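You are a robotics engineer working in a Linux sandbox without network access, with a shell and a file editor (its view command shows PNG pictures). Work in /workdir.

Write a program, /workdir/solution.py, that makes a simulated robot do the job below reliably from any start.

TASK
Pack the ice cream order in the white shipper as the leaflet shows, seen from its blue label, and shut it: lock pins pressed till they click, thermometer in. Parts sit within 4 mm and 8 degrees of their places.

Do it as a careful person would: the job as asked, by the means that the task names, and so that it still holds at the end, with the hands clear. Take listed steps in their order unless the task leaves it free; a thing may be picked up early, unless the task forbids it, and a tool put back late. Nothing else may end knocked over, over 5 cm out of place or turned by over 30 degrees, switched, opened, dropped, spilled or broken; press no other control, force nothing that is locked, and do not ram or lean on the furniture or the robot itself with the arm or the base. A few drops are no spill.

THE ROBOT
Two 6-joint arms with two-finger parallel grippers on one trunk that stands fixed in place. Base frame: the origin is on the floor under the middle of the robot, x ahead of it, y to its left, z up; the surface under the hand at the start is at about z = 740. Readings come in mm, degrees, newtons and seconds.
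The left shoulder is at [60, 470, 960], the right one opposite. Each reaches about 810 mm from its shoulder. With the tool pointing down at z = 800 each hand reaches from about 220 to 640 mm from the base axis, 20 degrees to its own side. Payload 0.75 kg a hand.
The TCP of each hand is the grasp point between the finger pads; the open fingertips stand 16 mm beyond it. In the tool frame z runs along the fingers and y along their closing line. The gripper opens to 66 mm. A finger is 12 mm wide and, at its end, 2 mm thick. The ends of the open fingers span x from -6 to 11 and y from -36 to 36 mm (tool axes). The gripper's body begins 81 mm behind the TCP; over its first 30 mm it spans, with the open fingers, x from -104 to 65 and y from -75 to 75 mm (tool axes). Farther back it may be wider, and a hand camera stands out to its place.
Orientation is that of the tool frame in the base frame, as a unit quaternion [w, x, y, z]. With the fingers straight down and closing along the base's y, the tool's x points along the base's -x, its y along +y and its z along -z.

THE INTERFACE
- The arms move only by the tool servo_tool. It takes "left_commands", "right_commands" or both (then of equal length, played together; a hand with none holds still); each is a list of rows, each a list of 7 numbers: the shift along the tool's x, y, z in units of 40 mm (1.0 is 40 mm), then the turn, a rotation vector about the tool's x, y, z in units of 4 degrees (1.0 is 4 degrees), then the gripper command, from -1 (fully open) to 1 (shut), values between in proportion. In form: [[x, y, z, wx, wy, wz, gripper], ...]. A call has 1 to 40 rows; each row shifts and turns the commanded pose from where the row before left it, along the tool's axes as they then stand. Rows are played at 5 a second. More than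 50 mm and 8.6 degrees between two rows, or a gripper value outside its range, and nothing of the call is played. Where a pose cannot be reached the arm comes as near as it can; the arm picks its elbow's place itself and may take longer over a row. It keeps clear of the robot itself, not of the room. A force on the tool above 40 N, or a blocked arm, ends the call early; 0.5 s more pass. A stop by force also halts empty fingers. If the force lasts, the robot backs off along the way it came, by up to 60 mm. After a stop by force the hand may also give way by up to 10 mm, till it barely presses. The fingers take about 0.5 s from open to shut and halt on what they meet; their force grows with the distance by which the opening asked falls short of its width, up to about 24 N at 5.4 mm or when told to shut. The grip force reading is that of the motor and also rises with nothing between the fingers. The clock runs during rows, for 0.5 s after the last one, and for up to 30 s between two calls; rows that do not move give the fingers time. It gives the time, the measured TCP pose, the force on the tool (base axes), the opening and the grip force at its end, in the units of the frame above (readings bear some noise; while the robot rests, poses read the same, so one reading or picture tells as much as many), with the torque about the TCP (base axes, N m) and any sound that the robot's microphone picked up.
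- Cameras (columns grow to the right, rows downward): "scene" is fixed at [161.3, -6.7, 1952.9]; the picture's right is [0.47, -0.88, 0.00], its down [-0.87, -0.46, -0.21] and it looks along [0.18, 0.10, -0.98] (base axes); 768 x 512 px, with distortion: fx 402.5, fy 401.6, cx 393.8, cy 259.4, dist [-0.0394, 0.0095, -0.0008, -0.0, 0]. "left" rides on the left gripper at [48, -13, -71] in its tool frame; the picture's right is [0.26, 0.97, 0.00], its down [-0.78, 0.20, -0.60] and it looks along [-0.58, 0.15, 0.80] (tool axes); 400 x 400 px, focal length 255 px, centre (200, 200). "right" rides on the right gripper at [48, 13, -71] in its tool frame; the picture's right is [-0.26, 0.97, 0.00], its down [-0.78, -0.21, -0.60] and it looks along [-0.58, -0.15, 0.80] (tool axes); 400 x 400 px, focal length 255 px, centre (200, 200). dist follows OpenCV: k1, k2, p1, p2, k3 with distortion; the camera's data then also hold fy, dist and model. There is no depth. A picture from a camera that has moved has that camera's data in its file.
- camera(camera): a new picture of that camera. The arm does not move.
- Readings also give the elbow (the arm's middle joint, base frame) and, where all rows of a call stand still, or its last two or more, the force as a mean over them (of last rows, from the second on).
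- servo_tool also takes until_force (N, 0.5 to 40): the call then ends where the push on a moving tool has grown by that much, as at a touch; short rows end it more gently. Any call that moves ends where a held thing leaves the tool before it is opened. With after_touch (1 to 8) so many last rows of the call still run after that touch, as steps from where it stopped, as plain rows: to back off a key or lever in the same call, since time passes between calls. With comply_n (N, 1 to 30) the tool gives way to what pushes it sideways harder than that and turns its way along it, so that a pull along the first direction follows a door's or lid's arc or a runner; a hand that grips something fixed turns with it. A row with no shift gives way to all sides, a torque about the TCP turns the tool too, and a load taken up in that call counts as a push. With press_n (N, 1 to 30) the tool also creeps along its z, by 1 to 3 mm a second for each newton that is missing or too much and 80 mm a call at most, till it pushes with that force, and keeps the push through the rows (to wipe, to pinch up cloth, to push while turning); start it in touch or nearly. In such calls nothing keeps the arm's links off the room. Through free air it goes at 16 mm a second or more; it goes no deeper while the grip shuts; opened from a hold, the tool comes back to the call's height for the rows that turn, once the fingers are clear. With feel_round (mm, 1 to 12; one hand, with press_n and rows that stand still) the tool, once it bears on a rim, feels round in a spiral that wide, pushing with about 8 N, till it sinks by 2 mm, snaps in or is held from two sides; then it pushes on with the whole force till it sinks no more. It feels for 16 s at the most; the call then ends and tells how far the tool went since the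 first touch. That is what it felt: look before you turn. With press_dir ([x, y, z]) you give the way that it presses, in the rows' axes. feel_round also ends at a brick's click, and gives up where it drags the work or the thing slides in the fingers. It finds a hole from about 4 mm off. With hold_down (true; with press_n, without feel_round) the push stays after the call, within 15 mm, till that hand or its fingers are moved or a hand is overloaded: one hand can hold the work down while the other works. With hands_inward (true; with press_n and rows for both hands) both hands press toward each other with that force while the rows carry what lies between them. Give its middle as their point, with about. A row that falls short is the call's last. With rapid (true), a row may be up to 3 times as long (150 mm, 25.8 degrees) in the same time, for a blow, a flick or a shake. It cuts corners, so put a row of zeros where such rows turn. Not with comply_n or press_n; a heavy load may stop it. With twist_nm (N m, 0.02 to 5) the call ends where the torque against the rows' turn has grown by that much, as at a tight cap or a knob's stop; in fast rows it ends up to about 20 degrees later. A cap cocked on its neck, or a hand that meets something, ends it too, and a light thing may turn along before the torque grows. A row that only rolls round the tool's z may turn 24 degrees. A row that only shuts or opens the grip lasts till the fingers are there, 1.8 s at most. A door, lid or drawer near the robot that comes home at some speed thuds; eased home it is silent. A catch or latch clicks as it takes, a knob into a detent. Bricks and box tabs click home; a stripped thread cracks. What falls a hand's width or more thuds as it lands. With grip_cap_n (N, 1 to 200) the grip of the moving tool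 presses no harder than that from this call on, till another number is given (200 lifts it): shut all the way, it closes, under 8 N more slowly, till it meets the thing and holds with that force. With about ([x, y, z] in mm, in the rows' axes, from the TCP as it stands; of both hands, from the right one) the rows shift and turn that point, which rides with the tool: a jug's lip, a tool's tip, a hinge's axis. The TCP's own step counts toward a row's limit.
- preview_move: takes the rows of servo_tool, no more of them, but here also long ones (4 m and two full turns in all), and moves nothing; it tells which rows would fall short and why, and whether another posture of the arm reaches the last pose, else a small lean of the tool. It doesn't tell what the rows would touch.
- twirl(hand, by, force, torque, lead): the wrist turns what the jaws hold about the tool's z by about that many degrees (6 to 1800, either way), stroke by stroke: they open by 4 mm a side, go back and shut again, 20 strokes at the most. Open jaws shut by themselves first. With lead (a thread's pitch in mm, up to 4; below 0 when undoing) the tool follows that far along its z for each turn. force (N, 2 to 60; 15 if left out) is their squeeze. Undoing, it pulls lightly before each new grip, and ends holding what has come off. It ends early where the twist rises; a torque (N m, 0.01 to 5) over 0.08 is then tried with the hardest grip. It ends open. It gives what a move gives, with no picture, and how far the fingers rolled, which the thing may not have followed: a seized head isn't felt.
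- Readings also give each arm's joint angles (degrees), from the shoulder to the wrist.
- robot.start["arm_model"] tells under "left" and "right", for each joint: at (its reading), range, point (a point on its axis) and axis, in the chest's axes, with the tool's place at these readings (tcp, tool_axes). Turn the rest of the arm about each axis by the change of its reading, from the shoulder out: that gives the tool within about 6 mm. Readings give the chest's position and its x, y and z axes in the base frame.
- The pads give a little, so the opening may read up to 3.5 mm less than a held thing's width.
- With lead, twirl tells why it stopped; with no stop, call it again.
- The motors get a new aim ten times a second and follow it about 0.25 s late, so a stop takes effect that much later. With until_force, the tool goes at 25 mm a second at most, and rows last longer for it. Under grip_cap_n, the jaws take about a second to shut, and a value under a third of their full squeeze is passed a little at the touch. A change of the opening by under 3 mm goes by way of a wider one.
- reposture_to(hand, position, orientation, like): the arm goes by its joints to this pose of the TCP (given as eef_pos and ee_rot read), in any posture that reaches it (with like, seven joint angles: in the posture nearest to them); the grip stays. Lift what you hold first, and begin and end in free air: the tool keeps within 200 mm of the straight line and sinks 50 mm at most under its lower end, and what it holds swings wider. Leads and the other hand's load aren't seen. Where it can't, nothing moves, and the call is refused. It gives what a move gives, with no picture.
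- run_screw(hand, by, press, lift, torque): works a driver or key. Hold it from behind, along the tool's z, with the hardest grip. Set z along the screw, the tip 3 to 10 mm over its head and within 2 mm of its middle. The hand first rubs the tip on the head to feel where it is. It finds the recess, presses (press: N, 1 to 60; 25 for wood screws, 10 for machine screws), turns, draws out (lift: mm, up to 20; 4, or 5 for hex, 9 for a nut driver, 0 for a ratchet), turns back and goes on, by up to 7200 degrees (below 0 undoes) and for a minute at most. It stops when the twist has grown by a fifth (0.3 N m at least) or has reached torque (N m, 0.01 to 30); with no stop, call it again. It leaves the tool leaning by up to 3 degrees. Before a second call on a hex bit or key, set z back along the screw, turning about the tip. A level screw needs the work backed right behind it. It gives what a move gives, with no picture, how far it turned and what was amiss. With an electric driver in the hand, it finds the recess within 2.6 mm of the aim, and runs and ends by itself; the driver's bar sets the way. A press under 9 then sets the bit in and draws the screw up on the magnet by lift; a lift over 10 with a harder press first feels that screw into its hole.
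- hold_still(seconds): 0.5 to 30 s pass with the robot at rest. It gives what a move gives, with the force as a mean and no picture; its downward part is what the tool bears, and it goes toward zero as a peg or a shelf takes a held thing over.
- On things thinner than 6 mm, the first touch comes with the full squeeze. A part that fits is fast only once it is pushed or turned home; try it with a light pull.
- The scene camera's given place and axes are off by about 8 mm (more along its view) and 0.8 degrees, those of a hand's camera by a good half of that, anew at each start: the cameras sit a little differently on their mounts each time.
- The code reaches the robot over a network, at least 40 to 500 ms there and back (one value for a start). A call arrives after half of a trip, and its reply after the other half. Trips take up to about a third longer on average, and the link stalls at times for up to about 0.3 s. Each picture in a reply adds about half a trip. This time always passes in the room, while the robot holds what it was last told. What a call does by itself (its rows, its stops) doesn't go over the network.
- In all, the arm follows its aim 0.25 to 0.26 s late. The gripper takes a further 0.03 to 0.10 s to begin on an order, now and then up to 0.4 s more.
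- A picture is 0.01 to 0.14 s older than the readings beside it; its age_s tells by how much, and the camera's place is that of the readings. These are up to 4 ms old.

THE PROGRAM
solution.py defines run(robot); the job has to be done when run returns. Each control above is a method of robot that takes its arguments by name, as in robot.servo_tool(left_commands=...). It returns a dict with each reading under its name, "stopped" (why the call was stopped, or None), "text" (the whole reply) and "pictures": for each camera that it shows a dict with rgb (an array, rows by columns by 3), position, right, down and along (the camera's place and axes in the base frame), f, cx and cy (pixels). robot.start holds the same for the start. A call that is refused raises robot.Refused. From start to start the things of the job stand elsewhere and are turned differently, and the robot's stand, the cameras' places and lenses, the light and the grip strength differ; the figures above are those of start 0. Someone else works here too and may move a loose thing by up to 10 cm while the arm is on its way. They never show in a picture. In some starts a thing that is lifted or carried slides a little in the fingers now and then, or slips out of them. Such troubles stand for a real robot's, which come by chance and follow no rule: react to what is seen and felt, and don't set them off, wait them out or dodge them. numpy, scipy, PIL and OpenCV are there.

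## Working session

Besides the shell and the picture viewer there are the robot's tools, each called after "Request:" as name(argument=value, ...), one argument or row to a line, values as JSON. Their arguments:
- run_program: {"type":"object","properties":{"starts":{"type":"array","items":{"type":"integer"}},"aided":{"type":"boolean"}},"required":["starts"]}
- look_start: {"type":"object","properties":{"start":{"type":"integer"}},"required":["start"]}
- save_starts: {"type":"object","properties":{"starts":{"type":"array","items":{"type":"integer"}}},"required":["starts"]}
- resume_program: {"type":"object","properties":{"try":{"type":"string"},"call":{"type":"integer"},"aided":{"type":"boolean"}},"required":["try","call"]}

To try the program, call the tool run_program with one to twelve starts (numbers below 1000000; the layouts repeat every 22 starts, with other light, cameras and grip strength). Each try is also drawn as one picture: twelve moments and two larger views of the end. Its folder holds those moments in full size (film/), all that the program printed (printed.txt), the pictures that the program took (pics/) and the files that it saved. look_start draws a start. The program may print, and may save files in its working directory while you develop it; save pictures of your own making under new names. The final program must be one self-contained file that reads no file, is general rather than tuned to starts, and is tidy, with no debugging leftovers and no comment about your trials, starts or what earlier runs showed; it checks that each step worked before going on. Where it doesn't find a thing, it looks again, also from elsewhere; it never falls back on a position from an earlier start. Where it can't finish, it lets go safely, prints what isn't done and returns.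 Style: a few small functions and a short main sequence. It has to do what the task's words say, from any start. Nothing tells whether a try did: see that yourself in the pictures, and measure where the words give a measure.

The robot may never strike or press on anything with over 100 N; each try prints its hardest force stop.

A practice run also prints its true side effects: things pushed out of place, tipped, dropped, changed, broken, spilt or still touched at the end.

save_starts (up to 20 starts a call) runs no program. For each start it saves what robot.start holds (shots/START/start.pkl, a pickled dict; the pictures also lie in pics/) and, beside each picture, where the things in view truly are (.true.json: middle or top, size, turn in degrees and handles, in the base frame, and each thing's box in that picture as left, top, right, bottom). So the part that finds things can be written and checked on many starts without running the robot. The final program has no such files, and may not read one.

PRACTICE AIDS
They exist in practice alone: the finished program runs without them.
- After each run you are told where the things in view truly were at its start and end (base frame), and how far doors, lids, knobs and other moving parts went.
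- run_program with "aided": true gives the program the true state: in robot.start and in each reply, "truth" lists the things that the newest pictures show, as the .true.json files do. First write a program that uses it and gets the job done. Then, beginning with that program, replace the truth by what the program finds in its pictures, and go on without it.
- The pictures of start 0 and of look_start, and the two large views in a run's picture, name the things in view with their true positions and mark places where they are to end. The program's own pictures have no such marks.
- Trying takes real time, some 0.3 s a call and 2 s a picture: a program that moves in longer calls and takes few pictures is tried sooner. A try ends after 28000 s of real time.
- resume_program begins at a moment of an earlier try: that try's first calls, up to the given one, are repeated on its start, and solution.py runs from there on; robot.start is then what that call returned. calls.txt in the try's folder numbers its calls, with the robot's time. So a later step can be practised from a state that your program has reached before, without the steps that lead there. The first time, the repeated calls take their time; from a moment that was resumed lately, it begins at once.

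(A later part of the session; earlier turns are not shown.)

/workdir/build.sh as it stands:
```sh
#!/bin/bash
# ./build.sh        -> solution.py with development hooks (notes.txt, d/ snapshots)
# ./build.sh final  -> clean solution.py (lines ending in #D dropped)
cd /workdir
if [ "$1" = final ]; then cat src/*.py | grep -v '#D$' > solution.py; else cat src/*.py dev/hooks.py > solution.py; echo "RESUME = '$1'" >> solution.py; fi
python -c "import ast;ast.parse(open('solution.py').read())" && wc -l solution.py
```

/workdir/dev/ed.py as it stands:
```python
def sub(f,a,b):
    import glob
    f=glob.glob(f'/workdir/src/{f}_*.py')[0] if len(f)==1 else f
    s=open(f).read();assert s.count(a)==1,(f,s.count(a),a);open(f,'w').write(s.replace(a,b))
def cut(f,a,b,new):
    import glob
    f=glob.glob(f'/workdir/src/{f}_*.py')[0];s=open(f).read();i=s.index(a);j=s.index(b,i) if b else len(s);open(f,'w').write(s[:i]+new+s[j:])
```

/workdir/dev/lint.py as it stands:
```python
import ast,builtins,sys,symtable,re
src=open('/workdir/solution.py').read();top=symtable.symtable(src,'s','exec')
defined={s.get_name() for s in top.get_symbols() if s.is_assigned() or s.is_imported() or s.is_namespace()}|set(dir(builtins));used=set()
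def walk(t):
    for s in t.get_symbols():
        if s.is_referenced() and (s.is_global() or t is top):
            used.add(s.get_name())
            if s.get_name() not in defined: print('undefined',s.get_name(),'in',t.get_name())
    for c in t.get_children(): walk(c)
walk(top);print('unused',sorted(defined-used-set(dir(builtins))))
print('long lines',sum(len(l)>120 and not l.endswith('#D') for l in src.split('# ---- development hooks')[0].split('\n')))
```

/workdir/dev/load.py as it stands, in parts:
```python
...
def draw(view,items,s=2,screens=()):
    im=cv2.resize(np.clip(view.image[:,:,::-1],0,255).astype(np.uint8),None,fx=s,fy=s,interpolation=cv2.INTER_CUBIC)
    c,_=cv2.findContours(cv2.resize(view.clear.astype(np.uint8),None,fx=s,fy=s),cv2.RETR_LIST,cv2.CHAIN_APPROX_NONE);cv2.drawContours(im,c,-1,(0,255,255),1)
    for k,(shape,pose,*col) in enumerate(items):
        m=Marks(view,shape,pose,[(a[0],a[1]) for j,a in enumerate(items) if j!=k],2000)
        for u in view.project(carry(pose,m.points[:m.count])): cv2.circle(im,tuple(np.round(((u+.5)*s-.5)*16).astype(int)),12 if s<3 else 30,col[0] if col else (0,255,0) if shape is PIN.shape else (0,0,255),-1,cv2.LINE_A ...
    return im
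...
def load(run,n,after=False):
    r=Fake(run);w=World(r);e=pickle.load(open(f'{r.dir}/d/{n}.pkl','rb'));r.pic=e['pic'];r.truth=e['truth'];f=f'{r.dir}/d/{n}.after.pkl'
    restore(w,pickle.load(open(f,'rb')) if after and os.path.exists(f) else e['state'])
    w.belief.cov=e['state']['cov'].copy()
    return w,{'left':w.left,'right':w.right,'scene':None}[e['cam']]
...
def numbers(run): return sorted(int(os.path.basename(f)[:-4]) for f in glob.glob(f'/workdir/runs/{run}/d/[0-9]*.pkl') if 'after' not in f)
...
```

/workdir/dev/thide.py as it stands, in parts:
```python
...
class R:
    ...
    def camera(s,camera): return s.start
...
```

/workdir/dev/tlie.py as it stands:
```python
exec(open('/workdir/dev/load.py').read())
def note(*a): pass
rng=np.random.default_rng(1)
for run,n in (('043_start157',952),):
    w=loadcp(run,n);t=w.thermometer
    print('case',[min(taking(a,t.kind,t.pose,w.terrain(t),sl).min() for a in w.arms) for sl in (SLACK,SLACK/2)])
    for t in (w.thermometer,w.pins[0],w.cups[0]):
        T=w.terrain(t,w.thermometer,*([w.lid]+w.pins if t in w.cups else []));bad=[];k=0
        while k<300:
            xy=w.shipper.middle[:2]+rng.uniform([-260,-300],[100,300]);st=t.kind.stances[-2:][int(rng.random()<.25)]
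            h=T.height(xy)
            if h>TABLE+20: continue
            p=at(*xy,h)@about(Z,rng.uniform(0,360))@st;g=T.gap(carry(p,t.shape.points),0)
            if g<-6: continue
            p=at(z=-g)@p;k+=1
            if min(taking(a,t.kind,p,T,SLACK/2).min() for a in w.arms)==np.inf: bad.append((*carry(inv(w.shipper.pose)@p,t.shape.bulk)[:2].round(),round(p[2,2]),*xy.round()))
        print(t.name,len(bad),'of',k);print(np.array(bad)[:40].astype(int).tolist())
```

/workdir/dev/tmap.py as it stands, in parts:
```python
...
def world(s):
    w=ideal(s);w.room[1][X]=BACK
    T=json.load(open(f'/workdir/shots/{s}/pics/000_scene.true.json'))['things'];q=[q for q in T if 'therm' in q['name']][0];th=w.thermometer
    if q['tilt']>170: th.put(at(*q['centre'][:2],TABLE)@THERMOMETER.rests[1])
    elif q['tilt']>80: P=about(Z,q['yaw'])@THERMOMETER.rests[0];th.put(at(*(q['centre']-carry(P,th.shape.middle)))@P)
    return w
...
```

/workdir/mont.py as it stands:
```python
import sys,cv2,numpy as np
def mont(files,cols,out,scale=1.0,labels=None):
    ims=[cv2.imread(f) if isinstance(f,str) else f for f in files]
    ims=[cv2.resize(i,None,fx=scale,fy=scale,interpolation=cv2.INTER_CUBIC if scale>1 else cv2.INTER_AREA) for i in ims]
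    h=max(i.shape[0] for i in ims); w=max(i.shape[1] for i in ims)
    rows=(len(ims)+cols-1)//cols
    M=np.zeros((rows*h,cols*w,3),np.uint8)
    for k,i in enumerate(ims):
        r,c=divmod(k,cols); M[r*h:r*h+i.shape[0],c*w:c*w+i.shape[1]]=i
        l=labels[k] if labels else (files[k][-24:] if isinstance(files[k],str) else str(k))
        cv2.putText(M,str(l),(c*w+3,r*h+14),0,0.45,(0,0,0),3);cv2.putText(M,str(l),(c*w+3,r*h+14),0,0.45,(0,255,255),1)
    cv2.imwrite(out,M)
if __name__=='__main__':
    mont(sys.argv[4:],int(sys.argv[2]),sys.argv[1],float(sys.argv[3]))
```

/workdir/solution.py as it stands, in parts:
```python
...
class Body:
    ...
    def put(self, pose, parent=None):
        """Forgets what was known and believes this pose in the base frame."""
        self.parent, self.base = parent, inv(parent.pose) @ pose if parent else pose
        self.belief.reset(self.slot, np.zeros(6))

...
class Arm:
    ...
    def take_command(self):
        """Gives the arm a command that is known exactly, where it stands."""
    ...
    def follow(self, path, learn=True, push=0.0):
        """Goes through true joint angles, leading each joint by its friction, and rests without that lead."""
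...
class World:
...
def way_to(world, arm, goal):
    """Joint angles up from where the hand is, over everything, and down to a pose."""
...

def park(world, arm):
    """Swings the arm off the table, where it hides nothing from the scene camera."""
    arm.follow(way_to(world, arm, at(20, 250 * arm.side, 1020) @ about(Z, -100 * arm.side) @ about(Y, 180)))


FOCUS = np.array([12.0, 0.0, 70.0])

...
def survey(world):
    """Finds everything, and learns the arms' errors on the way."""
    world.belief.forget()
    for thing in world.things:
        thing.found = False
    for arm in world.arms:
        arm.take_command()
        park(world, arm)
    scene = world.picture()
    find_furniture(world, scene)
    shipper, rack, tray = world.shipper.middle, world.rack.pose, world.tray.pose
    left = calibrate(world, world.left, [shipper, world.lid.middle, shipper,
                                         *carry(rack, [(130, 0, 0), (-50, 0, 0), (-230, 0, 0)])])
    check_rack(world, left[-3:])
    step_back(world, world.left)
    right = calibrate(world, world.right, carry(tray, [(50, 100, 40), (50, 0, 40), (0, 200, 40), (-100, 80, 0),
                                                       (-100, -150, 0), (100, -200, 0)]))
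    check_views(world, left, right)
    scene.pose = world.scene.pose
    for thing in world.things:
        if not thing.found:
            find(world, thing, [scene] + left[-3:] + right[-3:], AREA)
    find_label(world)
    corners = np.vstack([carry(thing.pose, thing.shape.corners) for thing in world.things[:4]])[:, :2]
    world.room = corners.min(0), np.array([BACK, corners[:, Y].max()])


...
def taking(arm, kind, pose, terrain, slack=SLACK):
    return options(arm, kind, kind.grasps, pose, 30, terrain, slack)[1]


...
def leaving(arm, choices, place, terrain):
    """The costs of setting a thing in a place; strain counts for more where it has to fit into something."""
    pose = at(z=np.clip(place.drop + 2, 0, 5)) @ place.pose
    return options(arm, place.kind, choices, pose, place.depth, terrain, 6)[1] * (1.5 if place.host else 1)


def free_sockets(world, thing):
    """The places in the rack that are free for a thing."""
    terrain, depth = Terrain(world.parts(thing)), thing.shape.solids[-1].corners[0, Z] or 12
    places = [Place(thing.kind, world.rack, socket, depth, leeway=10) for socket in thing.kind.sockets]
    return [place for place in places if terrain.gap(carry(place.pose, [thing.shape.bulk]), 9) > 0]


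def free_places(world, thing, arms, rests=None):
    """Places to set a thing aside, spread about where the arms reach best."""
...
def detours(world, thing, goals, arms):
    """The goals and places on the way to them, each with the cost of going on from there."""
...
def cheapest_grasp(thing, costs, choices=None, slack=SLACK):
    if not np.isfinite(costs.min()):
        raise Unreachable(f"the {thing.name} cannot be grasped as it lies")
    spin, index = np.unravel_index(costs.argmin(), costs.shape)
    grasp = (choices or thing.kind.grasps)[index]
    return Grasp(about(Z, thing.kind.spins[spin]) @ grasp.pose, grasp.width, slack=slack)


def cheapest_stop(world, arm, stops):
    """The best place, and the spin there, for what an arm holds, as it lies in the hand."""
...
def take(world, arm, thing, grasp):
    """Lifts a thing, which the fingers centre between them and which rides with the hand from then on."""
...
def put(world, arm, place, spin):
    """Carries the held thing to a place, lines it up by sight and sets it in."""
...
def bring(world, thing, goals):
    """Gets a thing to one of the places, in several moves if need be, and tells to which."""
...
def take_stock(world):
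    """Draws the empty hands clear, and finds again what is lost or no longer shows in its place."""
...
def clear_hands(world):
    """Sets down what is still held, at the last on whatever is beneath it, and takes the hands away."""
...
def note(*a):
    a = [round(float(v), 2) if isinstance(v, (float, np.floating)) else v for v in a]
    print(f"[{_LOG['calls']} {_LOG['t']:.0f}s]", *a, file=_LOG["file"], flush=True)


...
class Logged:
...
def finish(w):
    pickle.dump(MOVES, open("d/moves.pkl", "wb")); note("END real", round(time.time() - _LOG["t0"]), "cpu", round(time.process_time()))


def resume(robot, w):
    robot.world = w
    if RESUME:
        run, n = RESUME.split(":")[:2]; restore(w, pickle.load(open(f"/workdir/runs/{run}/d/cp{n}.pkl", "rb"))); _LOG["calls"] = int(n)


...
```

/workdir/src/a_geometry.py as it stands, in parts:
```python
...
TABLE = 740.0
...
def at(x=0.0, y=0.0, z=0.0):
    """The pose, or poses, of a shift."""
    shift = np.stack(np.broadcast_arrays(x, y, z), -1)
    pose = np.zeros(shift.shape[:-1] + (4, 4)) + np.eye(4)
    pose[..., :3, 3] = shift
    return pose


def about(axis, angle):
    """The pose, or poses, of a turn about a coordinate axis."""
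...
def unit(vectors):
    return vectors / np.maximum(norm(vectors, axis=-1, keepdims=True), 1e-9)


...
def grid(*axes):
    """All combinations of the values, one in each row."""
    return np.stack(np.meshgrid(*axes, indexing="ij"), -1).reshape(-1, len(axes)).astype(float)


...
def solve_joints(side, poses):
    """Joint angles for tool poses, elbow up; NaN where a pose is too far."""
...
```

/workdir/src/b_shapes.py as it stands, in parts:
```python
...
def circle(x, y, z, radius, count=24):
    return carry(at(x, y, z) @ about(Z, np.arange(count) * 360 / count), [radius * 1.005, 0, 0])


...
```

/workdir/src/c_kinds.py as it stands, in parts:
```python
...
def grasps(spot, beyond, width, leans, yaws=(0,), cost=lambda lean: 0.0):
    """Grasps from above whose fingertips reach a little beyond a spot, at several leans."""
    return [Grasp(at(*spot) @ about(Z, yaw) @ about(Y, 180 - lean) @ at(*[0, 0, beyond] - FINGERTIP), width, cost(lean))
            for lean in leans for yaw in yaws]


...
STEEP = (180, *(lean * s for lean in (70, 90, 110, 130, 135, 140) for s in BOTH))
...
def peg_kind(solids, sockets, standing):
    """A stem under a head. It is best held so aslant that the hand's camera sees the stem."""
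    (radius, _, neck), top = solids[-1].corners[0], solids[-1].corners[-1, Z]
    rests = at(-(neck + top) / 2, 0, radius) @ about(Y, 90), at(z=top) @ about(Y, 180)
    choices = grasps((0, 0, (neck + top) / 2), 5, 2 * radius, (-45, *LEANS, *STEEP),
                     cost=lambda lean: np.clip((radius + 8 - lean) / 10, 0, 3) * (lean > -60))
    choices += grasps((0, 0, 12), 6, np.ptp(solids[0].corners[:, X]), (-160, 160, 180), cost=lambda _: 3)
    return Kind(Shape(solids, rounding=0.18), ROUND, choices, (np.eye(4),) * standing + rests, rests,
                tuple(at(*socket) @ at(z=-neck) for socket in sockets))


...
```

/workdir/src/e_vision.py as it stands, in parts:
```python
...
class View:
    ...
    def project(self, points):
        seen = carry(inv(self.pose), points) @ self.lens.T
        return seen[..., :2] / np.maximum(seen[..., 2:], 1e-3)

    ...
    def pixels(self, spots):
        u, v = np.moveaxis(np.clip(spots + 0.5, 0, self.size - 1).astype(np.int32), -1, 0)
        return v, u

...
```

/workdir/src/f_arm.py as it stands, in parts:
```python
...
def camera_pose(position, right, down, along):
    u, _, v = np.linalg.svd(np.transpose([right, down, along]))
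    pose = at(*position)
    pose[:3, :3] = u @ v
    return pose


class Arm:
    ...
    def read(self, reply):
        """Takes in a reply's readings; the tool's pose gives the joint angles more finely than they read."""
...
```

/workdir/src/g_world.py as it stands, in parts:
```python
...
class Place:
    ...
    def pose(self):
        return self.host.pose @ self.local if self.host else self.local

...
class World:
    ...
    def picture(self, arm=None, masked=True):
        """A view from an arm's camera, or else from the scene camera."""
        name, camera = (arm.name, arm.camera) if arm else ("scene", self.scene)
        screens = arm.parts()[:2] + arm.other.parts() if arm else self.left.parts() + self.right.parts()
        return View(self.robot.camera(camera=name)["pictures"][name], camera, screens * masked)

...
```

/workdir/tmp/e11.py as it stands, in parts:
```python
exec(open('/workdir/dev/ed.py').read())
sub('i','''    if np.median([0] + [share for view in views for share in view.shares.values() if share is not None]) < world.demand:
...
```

```bash
cd /workdir && grep -n "JOINT_LOW\b.*=\|^SHOULDER\|^TABLE\|^BACK" src/a_geometry.py | head; python - <<'E' 2>&1 | head -30
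exec(open('/workdir/dev/load.py').read())
pts=grid(range(285,740,15),range(-350,700,15),[TABLE+10]);rack=(pts[:,0]<430)&(pts[:,1]>-100)&(pts[:,1]<450)
ims=[]
for run in ('043_start151','041_start142'):
    w,_=load(run,5)
    print(run,w.robot.start['arm_model']['left'].keys() if hasattr(w.robot.start['arm_model']['left'],'keys') else '')
    for x,y,z,yaw in ((20,250,1020,-100),(-60,140,980,-110),(-120,160,980,-120),(-170,200,980,-130),(-190,220,1020,-135),(-240,220,980,-140),(-120,160,980,-120)):
        for a in w.arms: a.angles=solve_joints(a.side,at(x,y*a.side,z)@about(Z,yaw*a.side)@about(Y,180))
        v=w.picture();h=~v.clear[v.pixels(v.project(pts))];print((x,y,z,yaw),w.left.angles.round(),round(100*h[rack].mean()),round(100*h[~rack].mean()))
    im=draw(v,[])
    for x in (-300,-200,-100,0,100,158):
        for u in v.project(grid([x],range(-600,601,50),[808])): cv2.circle(im,tuple((u*2).astype(int)),3,(0,0,255),-1)
    ims.append(im)
cv2.imwrite('tmp/a.png',cv2.resize(np.vstack(ims),None,fx=.6,fy=.6))
E
```

```text
23:TABLE = 740.0
24:BACK = 740.0  # the table beyond this x is left to the leaflet
89:SHOULDER = np.array([60.0, 470.0, 960.0])
92:JOINT_LOW = np.array([-170, -90, 25, -150, 10, -172])
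043_start151 dict_keys(['at', 'range', 'point', 'axis', 'slides', 'tcp', 'tool_axes'])
(20, 250, 1020, -100) [100. -25. 122.  -0.  83.   0.] 100 12
(-60, 140, 980, -110) [110.   0. 105.   0.  75.  -0.] 71 6
(-120, 160, 980, -120) [120.   2. 103.  -0.  75.   0.] 64 3
(-170, 200, 980, -130) [130.   1. 104.  -0.  75.   0.] 57 2
(-190, 220, 1020, -135) [135.  -1.  98.  -0.  82.   0.] 60 3
(-240, 220, 980, -140) [140.   8.  96.  -0.  77.   0.] 43 1
(-120, 160, 980, -120) [120.   2. 103.  -0.  75.   0.] 64 3
041_start142 dict_keys(['at', 'range', 'point', 'axis', 'slides', 'tcp', 'tool_axes'])
(20, 250, 1020, -100) [100. -25. 122.  -0.  83.   0.] 5 7
(-60, 140, 980, -110) [110.   0. 105.   0.  75.  -0.] 0 0
(-120, 160, 980, -120) [120.   2. 103.  -0.  75.   0.] 0 0
(-170, 200, 980, -130) [130.   1. 104.  -0.  75.   0.] 0 0
(-190, 220, 1020, -135) [135.  -1.  98.  -0.  82.   0.] 0 0
(-240, 220, 980, -140) [140.   8.  96.  -0.  77.   0.] 0 0
(-120, 160, 980, -120) [120.   2. 103.  -0.  75.   0.] 0 0
```

View /workdir/tmp/a.png

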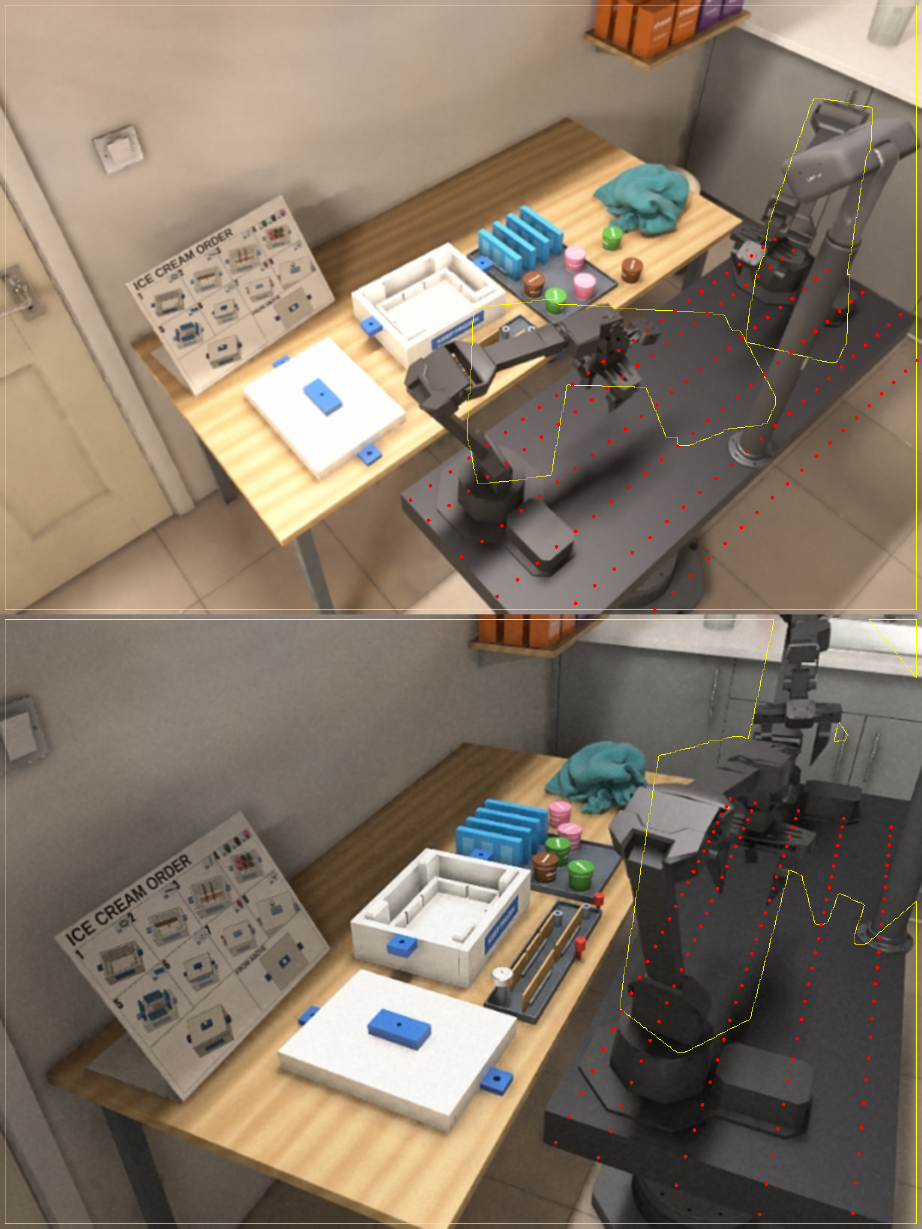

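```bash
cd /workdir && python - <<'E' 2>&1 | head -30
exec(open('/workdir/dev/load.py').read())
pts=grid(range(285,740,15),range(-350,700,15),[TABLE+10]);rack=(pts[:,0]<430)&(pts[:,1]>-100)&(pts[:,1]<450)
w,_=load('043_start151',5)
base=w.scene.base.copy();tgt=np.array([450,100,740.])
def cam(p):
    al=unit(tgt-p);r=unit(np.cross(al,[0,0,1]));return camera_pose(p,r,np.cross(al,r),al)
for P in ([-547,1036,2227],[-600,600,2200],[-650,200,2200],[-600,-400,2200],[-500,-900,2200],[-56,1303,1623],[-400,700,1800],[-400,0,1800],[-300,-800,1700]):
    w.scene.base=cam(np.array(P,float));out=[]
    for k,(x,y,z,yaw) in enumerate(((20,250,1020,-100),(260,640,1020,40),(200,650,1020,52),(120,690,1020,75),(330,450,980,0))):
        for a in w.arms: a.angles=solve_joints(a.side,at(x,y*a.side,z)@about(Z,yaw*a.side)@about(Y,180))
        v=w.picture();h=~v.clear[v.pixels(v.project(pts))]
        if k==0: h0=h
        h=h&h0;out.append((round(100*h[rack].mean()),round(100*h[~rack].mean())))
    print(P,out)
E
python - <<'E'
exec(open('dev/ed.py').read())
sub('c','''    choices += grasps((0, 0, 12), 6, np.ptp(solids[0].corners[:, X]), (-160, 160, 180), cost=lambda _: 3)
''','''    stem = np.ptp(solids[0].corners[:, X])
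    choices += grasps((0, 0, 12), 6, stem, (-160, 160, 180), cost=lambda _: 3)
    choices += grasps((0, 0, 10), 4, stem, STEEP[3:9], cost=lambda _: 12)
''')
E
python dev/tlie.py 2>&1 | head -20
```

```text
[-547, 1036, 2227] [(100, 13), (67, 8), (82, 8), (96, 8), (53, 6)]
[-600, 600, 2200] [(87, 21), (42, 14), (51, 16), (57, 19), (26, 7)]
[-650, 200, 2200] [(57, 22), (4, 14), (14, 14), (18, 16), (0, 14)]
[-600, -400, 2200] [(21, 20), (0, 2), (0, 3), (0, 8), (0, 1)]
[-500, -900, 2200] [(41, 15), (7, 13), (12, 13), (22, 12), (0, 12)]
[-56, 1303, 1623] [(5, 7), (0, 6), (3, 7), (5, 7), (0, 1)]
[-400, 700, 1800] [(95, 47), (65, 27), (79, 32), (85, 35), (50, 19)]
[-400, 0, 1800] [(39, 21), (0, 2), (0, 4), (0, 10), (0, 4)]
[-300, -800, 1700] [(99, 45), (54, 36), (62, 38), (65, 39), (32, 33)]
case [np.float64(7.606621390199333), np.float64(7.606621390199333)]
thermometer 10 of 300
[[207, 68, 0, 608, 42], [172, 63, -1, 599, 76], [-80, -173, 0, 336, 300], [168, 60, 0, 596, 80], [167, 72, 0, 607, 82], [211, 46, 0, 587, 35], [199, 61, -1, 600, 50], [122, -198, 0, 335, 97], [212, 8, 0, 549, 31], [260, 61, 0, 607, -11]]
lock pin 23 of 300
[[213, 35, 0, 575, 32], [197, 39, 0, 578, 49], [218, 76, 0, 617, 32], [58, -133, 0, 392, 168], [271, 16, 0, 564, -27], [216, 36, 0, 577, 30], [129, -175, 0, 358, 93], [177, -75, 0, 463, 56], [165, 50, -1, 586, 82], [277, -1, 0, 547, -35], [166, 78, -1, 613, 84], [282, 60, 0, 608, -33], [275, 64, 0, 611, -26], [162, -79, 0, 456, 71], [-190, 34, 0, 530, 433], [-33, -252, 0, 263, 245], [249, -227, 0, 319, -33], [-150, -197, 0, 305, 367], [202, -36, 0, 504, 36], [197, 69, 0, 608, 52], [-180, 81, 0, 577, 428], [185, 62, -1, 599, 63], [174, 68, 0, 604, 75]]
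strawberry cup 5 of 300
[[208, 42, -1, 582, 38], [202, 65, 0, 607, 45], [188, 68, 0, 607, 58], [194, 61, 0, 599, 58], [185, 64, 0, 598, 62]]
```

```bash
cd /workdir && python - <<'E' 2>&1 | head -30
exec(open('/workdir/dev/load.py').read())
pts=grid(range(285,740,15),range(-350,700,15),[TABLE+10]);rack=(pts[:,0]<430)&(pts[:,1]>-100)&(pts[:,1]<450)
w,_=load('043_start151',5)
base=w.scene.base.copy();tgt=np.array([450,100,740.])
def cam(p):
    al=unit(tgt-p);r=unit(np.cross(al,[0,0,1]));return camera_pose(p,r,np.cross(al,r),al)
for P in ([-547,1036,2227],[-600,600,2200],[-650,200,2200],[-600,-400,2200],[-500,-900,2200],[-56,1303,1623],[-400,700,1800],[-400,0,1800],[-300,-800,1700]):
    w.scene.base=cam(np.array(P,float));out=[];H=[]
    for k,(x,y,z,yaw) in enumerate(((20,250,1020,-100),(400,780,980,42),(480,680,980,27),(540,470,980,0),(330,450,980,0))):
        for a in w.arms: a.angles=solve_joints(a.side,at(x,y*a.side,z)@about(Z,yaw*a.side)@about(Y,180))
        v=w.picture();h=~v.clear[v.pixels(v.project(pts))]
        if k==0: h0=h
        h=h&h0;H.append(h);out.append((round(100*h[rack].mean()),round(100*h[~rack].mean())))
        if P[0]==-547: print(w.left.angles.round())
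    h=H[1]&H[4];print(P,out,(round(100*h[rack].mean()),round(100*h[~rack].mean())))
E
```

```text
[100. -25. 122.  -0.  83.   0.]
[-42.  21.  77.   0.  82.  -0.]
[-27.  23.  74.  -0.  84.   0.]
[-0. 25. 70. -0. 85. -0.]
[  4. -14. 121.  -0.  73.   4.]
[-547, 1036, 2227] [(100, 13), (40, 6), (43, 6), (42, 5), (53, 6)] (19, 4)
[-600, 600, 2200] [(87, 21), (12, 14), (14, 12), (20, 7), (26, 7)] (12, 5)
[-650, 200, 2200] [(57, 22), (0, 10), (0, 11), (0, 13), (0, 14)] (0, 10)
[-600, -400, 2200] [(21, 20), (0, 1), (0, 2), (0, 4), (0, 1)] (0, 1)
[-500, -900, 2200] [(41, 15), (0, 5), (0, 6), (0, 8), (0, 12)] (0, 5)
[-56, 1303, 1623] [(5, 7), (5, 7), (5, 7), (5, 7), (0, 1)] (0, 1)
[-400, 700, 1800] [(95, 47), (26, 22), (29, 20), (34, 15), (50, 19)] (24, 10)
[-400, 0, 1800] [(39, 21), (0, 2), (0, 3), (0, 8), (0, 4)] (0, 2)
[-300, -800, 1700] [(99, 45), (0, 18), (0, 20), (0, 25), (32, 33)] (0, 15)
```

```bash
cd /workdir && python - <<'E'
exec(open('dev/ed.py').read())
sub('h','''def park(world, arm):
    """Swings the arm off the table, where it hides nothing from the scene camera."""
''','''def reach_aside(world, arm):
    arm.follow(way_to(world, arm, at(480, 680 * arm.side, 980) @ about(Z, 27 * arm.side) @ about(Y, 180)))


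def park(world, arm):
    """Swings the arm off the table."""
''')
sub('h','''FOCUS = np.array''','''def overview(world):
    """A view from the scene camera; what the parked arms hide of the table is pieced in from further ones."""
    table, views = grid(range(300, 700, 40), range(-300, 600, 40), [TABLE]), []
    for move in (park, reach_aside, step_back):
        for arm in world.arms:
            move(world, arm)
        views.append(world.picture())
        view, hidden = views[0], ~views[0].clear
        view.image[hidden], view.clear[hidden] = views[-1].image[hidden], views[-1].clear[hidden]
        if view.clear[view.pixels(view.project(table))].all():
            break
    return view


FOCUS = np.array''')
sub('i','''        arm.take_command()
        park(world, arm)
    scene = world.picture()
''','''        arm.take_command()
    scene = overview(world)
''')
E
cat > dev/exp_stem.py <<'E'


def run(robot):
    robot = Logged(robot); world = World(robot); resume(robot, world)
    for _ in range(3):
        try:
            survey(world); break
        except Trouble as t: note("MISHAP", t); print(t)
    for thing in (world.thermometer, world.pins[0]):
        kind, full = thing.kind, thing.kind.grasps
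        try:
            take_stock(world)
            places = [p for p in free_places(world, thing, world.arms, [kind.rests[0]]) if not p.host]
            kind.grasps = full[-6:]
            places = [p for p in places if min(taking(a, kind, p.pose, world.terrain(thing)).min() for a in world.arms) < 8]
            kind.grasps = full
            bring(world, thing, places)
            note("EXP lying")
            goals = free_sockets(world, thing)
            stops = detours(world, thing, goals, world.arms)
            terrain = world.terrain(thing)
            costs = {arm: taking(arm, kind, thing.pose, terrain) + np.min([leaving(arm, kind.grasps, s, terrain).min(0) + o for s, o in stops.items() if o < np.inf], 0) for arm in world.arms}
            for c in costs.values(): c[:, :-4] = np.inf
            arm = min(costs, key=lambda a: costs[a].min())
            grasp = cheapest_grasp(thing, costs[arm]); note("EXP stem grasp", costs[arm].min(), grasp.width)
            take(world, arm, thing, grasp)
            put(world, arm, *cheapest_stop(world, arm, stops))
            bring(world, thing, goals)
            note("EXP socket"); print(thing.name, "in socket")
        except Trouble as t:
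            note("MISHAP", t); print(t)
    clear_hands(world)
    finish(world)
E
./build.sh && python dev/lint.py | head -4 && cat dev/exp_stem.py >> solution.py
```

```text
2393 solution.py
unused ['keep_views', 'report', 'run', 'traceback']
long lines 0
```

Request:
run_program(
  starts=[151,142,157],
  aided=true,
)

```text
start 151: the program crashed; ended at 1225 s after 373 calls; force stops 0; side effects: none; picture: runs/044_start151/film.png
truly, at the start (base frame, mm): insulated shipper middle [585.0, 208.0, 788.0], turned -92.0 degrees; shipper lid middle [512.0, 571.0, 768.0], turned -179.0 degrees; slim ice brick middle [599.0, -40.0, 789.0], turned 0.0 degrees; slim ice brick middle [599.0, -90.0, 789.0], turned 0.0 degrees; slim ice brick middle [599.0, -140.0, 789.0], turned 0.0 degrees; slim ice brick middle [599.0, -190.0, 789.0], turned 0.0 degrees; strawberry ice cream cup middle [381.0, -133.0, 774.0], turned 42.0 degrees; strawberry ice cream cup middle [469.0, -190.0, 774.0], turned -115.0 degrees; chocolate ice cream cup middle [346.0, -276.0, 766.0], turned 120.0 degrees; chocolate ice cream cup middle [469.0, -40.0, 774.0], turned -90.0 degrees; pistachio ice cream cup middle [391.0, -40.0, 774.0], turned -40.0 degrees; pistachio ice cream cup middle [465.0, -331.0, 766.0], turned 140.0 degrees; long card divider middle [406.0, 240.0, 768.0], turned -90.0 degrees; short card divider middle [364.0, 318.0, 768.0], turned -90.0 degrees; short card divider middle [364.0, 162.0, 768.0], turned -90.0 degrees; dial thermometer middle [327.0, 361.0, 768.0], turned 93.0 degrees
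truly, at the end (base frame, mm): insulated shipper middle [585.0, 208.0, 788.0], turned -92.0 degrees; shipper lid middle [512.0, 571.0, 768.0], turned -179.0 degrees; slim ice brick middle [599.0, -40.0, 789.0], turned 0.0 degrees; slim ice brick middle [599.0, -90.0, 789.0], turned 0.0 degrees; slim ice brick middle [599.0, -140.0, 789.0], turned 0.0 degrees; slim ice brick middle [599.0, -190.0, 789.0], turned 0.0 degrees; strawberry ice cream cup middle [381.0, -133.0, 774.0], turned 42.0 degrees; strawberry ice cream cup middle [469.0, -190.0, 774.0], turned -115.0 degrees; chocolate ice cream cup middle [346.0, -276.0, 766.0], turned 120.0 degrees; chocolate ice cream cup middle [469.0, -40.0, 774.0], turned -90.0 degrees; pistachio ice cream cup middle [391.0, -40.0, 774.0], turned -40.0 degrees; pistachio ice cream cup middle [465.0, -331.0, 766.0], turned 140.0 degrees; long card divider middle [406.0, 240.0, 768.0], turned -90.0 degrees; short card divider middle [364.0, 318.0, 768.0], turned -90.0 degrees; short card divider middle [364.0, 162.0, 768.0], turned -90.0 degrees; dial thermometer middle [327.0, 361.0, 768.0], turned 93.0 degrees
the first pictures do not agree
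the divider rack stands the other way round
the first pictures do not agree
Traceback (most recent call last):
  File "solution.py", line 2406, in run
    places = [p for p in free_places(world, thing, world.arms, [kind.rests[0]]) if not p.host]
                         ~~~~~~~~~~~^^^^^^^^^^^^^^^^^^^^^^^^^^^^^^^^^^^^^^^^^^^
  File "solution.py", line 1652, in free_places
    spots = grid(*(np.arange(low + 30, high - 30, 10) for low, high in zip(*world.room)))
                                                                       ~~~^^^^^^^^^^^^^
TypeError: zip() argument after * must be an iterable, not NoneType

start 142: the program ran to its end; ended at 501 s after 175 calls; force stops 0; side effects: none; picture: runs/044_start142/film.png
truly, at the start (base frame, mm): insulated shipper middle [547.0, 162.0, 788.0], turned -89.0 degrees; shipper lid middle [460.0, 495.0, 768.0], turned -1.0 degrees; slim ice brick middle [567.0, -86.0, 789.0], turned 0.0 degrees; slim ice brick middle [567.0, -136.0, 789.0], turned 0.0 degrees; slim ice brick middle [567.0, -186.0, 789.0], turned 0.0 degrees; slim ice brick middle [567.0, -236.0, 789.0], turned 0.0 degrees; strawberry ice cream cup middle [501.0, -348.0, 766.0], turned 137.0 degrees; strawberry ice cream cup middle [437.0, -236.0, 774.0], turned -115.0 degrees; chocolate ice cream cup middle [327.0, -360.0, 766.0], turned -38.0 degrees; chocolate ice cream cup middle [437.0, -86.0, 774.0], turned -90.0 degrees; pistachio ice cream cup middle [359.0, -85.0, 774.0], turned -40.0 degrees; pistachio ice cream cup middle [437.0, -161.0, 774.0], turned -65.0 degrees; long card divider middle [356.0, 190.0, 768.0], turned -90.0 degrees; short card divider middle [314.0, 268.0, 768.0], turned -90.0 degrees;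 short card divider middle [314.0, 112.0, 768.0], turned -90.0 degrees; dial thermometer middle [359.0, 322.0, 778.0], turned -90.0 degrees
truly, at the end (base frame, mm): insulated shipper middle [547.0, 162.0, 788.0], turned -89.0 degrees; shipper lid middle [460.0, 495.0, 768.0], turned -1.0 degrees; slim ice brick middle [567.0, -86.0, 789.0], turned 0.0 degrees; slim ice brick middle [567.0, -136.0, 789.0], turned 0.0 degrees; slim ice brick middle [567.0, -186.0, 789.0], turned 0.0 degrees; slim ice brick middle [566.0, -236.0, 789.0], turned 0.0 degrees; strawberry ice cream cup middle [501.0, -348.0, 766.0], turned 137.0 degrees; strawberry ice cream cup middle [436.0, -235.0, 774.0], turned -115.0 degrees; chocolate ice cream cup middle [327.0, -360.0, 766.0], turned -38.0 degrees; chocolate ice cream cup middle [437.0, -85.0, 774.0], turned -90.0 degrees; pistachio ice cream cup middle [359.0, -85.0, 774.0], turned -40.0 degrees; pistachio ice cream cup middle [437.0, -160.0, 774.0], turned -65.0 degrees; long card divider middle [356.0, 190.0, 768.0], turned -90.0 degrees; short card divider middle [314.0, 268.0, 768.0], turned -90.0 degrees; short card divider middle [314.0, 113.0, 768.0], turned -90.0 degrees; dial thermometer middle [361.0, -157.0, 767.0], turned -1.0 degrees
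the thermometer cannot be grasped as it lies
the left arm did not get there (out of reach)

start 157: the program ran to its end; ended at 608 s after 166 calls; force stops 0; side effects: none; picture: runs/044_start157/film.png
truly, at the start (base frame, mm): insulated shipper middle [636.0, 161.0, 788.0], turned -1.0 degrees; shipper lid middle [469.0, 544.0, 768.0], turned 9.0 degrees; slim ice brick middle [549.0, -90.0, 789.0], turned 0.0 degrees; slim ice brick middle [549.0, -140.0, 789.0], turned 0.0 degrees; slim ice brick middle [549.0, -190.0, 789.0], turned 0.0 degrees; slim ice brick middle [549.0, -240.0, 789.0], turned 0.0 degrees; strawberry ice cream cup middle [341.0, -165.0, 774.0], turned -90.0 degrees; strawberry ice cream cup middle [419.0, -240.0, 774.0], turned -115.0 degrees; chocolate ice cream cup middle [501.0, -333.0, 766.0], turned 81.0 degrees; chocolate ice cream cup middle [458.0, -14.0, 766.0], turned -5.0 degrees; pistachio ice cream cup middle [341.0, -90.0, 774.0], turned -40.0 degrees; pistachio ice cream cup middle [419.0, -165.0, 774.0], turned -65.0 degrees; long card divider middle [356.0, 190.0, 768.0], turned -90.0 degrees; short card divider middle [314.0, 268.0, 768.0], turned -90.0 degrees; short card divider middle [314.0, 112.0, 768.0], turned -90.0 degrees; dial thermometer middle [359.0, 322.0, 778.0], turned -90.0 degrees
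truly, at the end (base frame, mm): insulated shipper middle [636.0, 161.0, 788.0], turned -1.0 degrees; shipper lid middle [469.0, 544.0, 768.0], turned 9.0 degrees; slim ice brick middle [549.0, -90.0, 789.0], turned 0.0 degrees; slim ice brick middle [549.0, -140.0, 789.0], turned 0.0 degrees; slim ice brick middle [549.0, -190.0, 789.0], turned 0.0 degrees; slim ice brick middle [549.0, -240.0, 789.0], turned 0.0 degrees; strawberry ice cream cup middle [341.0, -165.0, 774.0], turned -90.0 degrees; strawberry ice cream cup middle [419.0, -240.0, 774.0], turned -115.0 degrees; chocolate ice cream cup middle [501.0, -333.0, 766.0], turned 81.0 degrees; chocolate ice cream cup middle [458.0, -14.0, 766.0], turned -5.0 degrees; pistachio ice cream cup middle [341.0, -90.0, 774.0], turned -40.0 degrees; pistachio ice cream cup middle [419.0, -165.0, 774.0], turned -65.0 degrees; long card divider middle [355.0, 191.0, 768.0], turned -90.0 degrees; short card divider middle [313.0, 269.0, 768.0], turned -90.0 degrees; short card divider middle [314.0, 113.0, 768.0], turned -90.0 degrees; dial thermometer middle [434.0, 253.0, 759.0], turned -174.0 degrees
the first pictures do not agree
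the first pictures do not agree
the thermometer cannot be grasped as it lies
the lock pin cannot be grasped as it lies
```

```bash
cd /workdir; grep -E "furniture|MISHAP|rack " runs/044_start151/notes.txt | sed -E 's/  */ /g' | head -20 | cut -c1-120; grep -E "furniture|MISHAP|rack |EXP|plan|stop|gripped|END" runs/044_start157/notes.txt runs/044_start142/notes.txt -h | sed -E 's/  */ /g' | head -60 | cut -c1-130; python - <<'E' 2>&1 | head -30
exec(open('/workdir/dev/load.py').read())
ims=[]
for run in ('044_start151','044_start157'):
    views=[]
    for n in numbers(run)[:3]:
        w,a=load(run,n)
        if a: break
        views.append(w.picture());view,hidden=views[0],~views[0].clear
        view.image[hidden], view.clear[hidden] = views[-1].image[hidden], views[-1].clear[hidden]
    print(run,len(views),w.scene.pose[:3,3]);c=view.project(np.array([420,200,760.]))
    ims.append(cv2.getRectSubPix(draw(view,[],3),(780,780),tuple(c*3)))
cv2.imwrite('tmp/a.png',np.hstack(ims))
E
```

```text
[11 37s] furniture lid True [502.44 590.03 740. -0. -0. 1.65]
[11 37s] furniture shipper True [576.68 227.61 740. 0. 0. 88.48]
[11 37s] furniture brick tray True [509.7 -95.47 740. -0. 0. 0.59]
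[11 37s] furniture divider rack True [ 251.96 -486.78 740. 0. 0. 93.71]
[24 91s] rack 0.08 0.05
[36 124s] MISHAP the first pictures do not agree
[47 166s] furniture lid True [501.81 589.47 740. -0. -0. 1.65]
[47 166s] furniture shipper True [576.53 226.43 740. 0. 0. 88.42]
[47 166s] furniture brick tray True [509.38 -97.01 740. -0. 0. 0.71]
[47 166s] furniture divider rack True [377.73 216.59 740. -0. 0. 89.97]
[60 216s] rack 0.26 0.43
[60 216s] MISHAP the divider rack stands the other way round
[71 255s] furniture lid True [502.06 590.33 740. -0. -0. 1.63]
[71 255s] furniture shipper True [576.21 228.38 740. 0. 0. 88.38]
[71 255s] furniture brick tray True [508.85 -94.46 740. -0. 0. 0.65]
[71 255s] furniture divider rack False [ 248.47 -442.26 740. -0. -0. -92.67]
[84 311s] rack 0.08 0.08
[98 353s] MISHAP the first pictures do not agree
[99 353s] STOCK divider rack False 0
[105 368s] candidates divider rack (0.32, array([ 1., -396., 767.]), 0) (0.26, array([ 64., -451., 767.]), 0) (0.25, arr
[5 12s] furniture lid True [458.73 547.47 740. 0. -0. 9.57]
[5 12s] furniture shipper True [630.51 166.55 740. -0. 0. 179.39]
[5 12s] furniture brick tray True [ 464.01 -163.71 740. -0. -0. 0.95]
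[5 12s] furniture divider rack True [328.67 170.77 740. -0. 0. -89.2 ]
[18 75s] rack 0.24 0.21
[32 114s] MISHAP the first pictures do not agree
[37 127s] furniture lid True [458.55 547.46 740. 0. -0. 9.57]
[37 127s] furniture shipper True [630.17 166.7 740. -0. 0. 179.39]
[37 127s] furniture brick tray True [ 463.68 -163.59 740. -0. -0. 0.98]
[37 127s] furniture divider rack True [328.3 170.94 740. -0. 0. -89.19]
[50 186s] rack 0.42 0.19
[64 226s] MISHAP the first pictures do not agree
[69 239s] furniture lid True [458.73 547.65 740. 0. -0. 9.57]
[69 239s] furniture shipper True [630.63 167.13 740. -0. 0. 179.39]
[69 239s] furniture brick tray True [ 464.01 -163.09 740. -0. -0. 0.97]
[69 239s] furniture divider rack True [328.55 171.41 740. -0. 0. -89.19]
[83 302s] rack 0.43 0.34
[124 442s] plan thermometer left 8.45 start 1.12 221
[132 489s] gripped 36.9
[133 491s] stop [436.58 220.17 759.01 -69.28 69.28 69.28] 3.8 0
[142 512s] EXP lying
[142 512s] MISHAP the thermometer cannot be grasped as it lies
[143 512s] plan lock pin right 5.28 start 0.88 214
[151 562s] gripped 18.5
[152 564s] stop [ 326.58 -201.43 757.93 69.28 69.28 -69.28] 2.22 0
[164 592s] EXP lying
[164 592s] MISHAP the lock pin cannot be grasped as it lies
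[166 608s] END real 522 cpu 214
[11 35s] furniture lid True [465.95 492.22 740. -0. -0. -1.14]
[11 35s] furniture shipper True [554.68 161.04 740. 0. 0. 91.05]
[11 35s] furniture brick tray True [ 491.9 -163.64 740. -0. 0. -0.15]
[11 35s] furniture divider rack True [339.01 166.4 740. -0. 0. -88.84]
[25 92s] rack 0.41 0.31
[67 224s] plan thermometer left 17.3 start 0.91 185
[75 272s] gripped 36.2
[76 274s] stop [ 735.54 462.64 759.01 -127.28 0. 127.28] 10.52 5.55
[89 300s] plan thermometer left 1.57 start 0.35 32
[104 323s] gripped 36.0
[105 325s] stop [ 354.14 -188.76 767.01 -69.28 69.28 69.28] 1.22 0
[117 348s] EXP lying
[117 348s] EXP stem grasp 39.44 5.02
[125 371s] gripped 4.1
[126 373s] stop [ 354.14 -188.76 767.01 -69.28 69.28 69.28] 26.9 26.19
[137 390s] plan thermometer left inf start 1.28 155
[137 390s] MISHAP the thermometer cannot be grasped as it lies
[138 390s] plan lock pin left 46.09 start 0.58 176
[145 434s] gripped 18.3
[146 436s] stop [354.12 66.05 749. 0. -0. -90.18] 44.92 44.79
[171 479s] plan lock pin left 43.72 start 0.35 176
[173 489s] MISHAP the left arm did not get there (out of reach)
[175 501s] END real 417 cpu 147
044_start151 3 [-546.6 1036.3 2227.1]
044_start157 1 [ 217.93  387.46 1911.87]
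```

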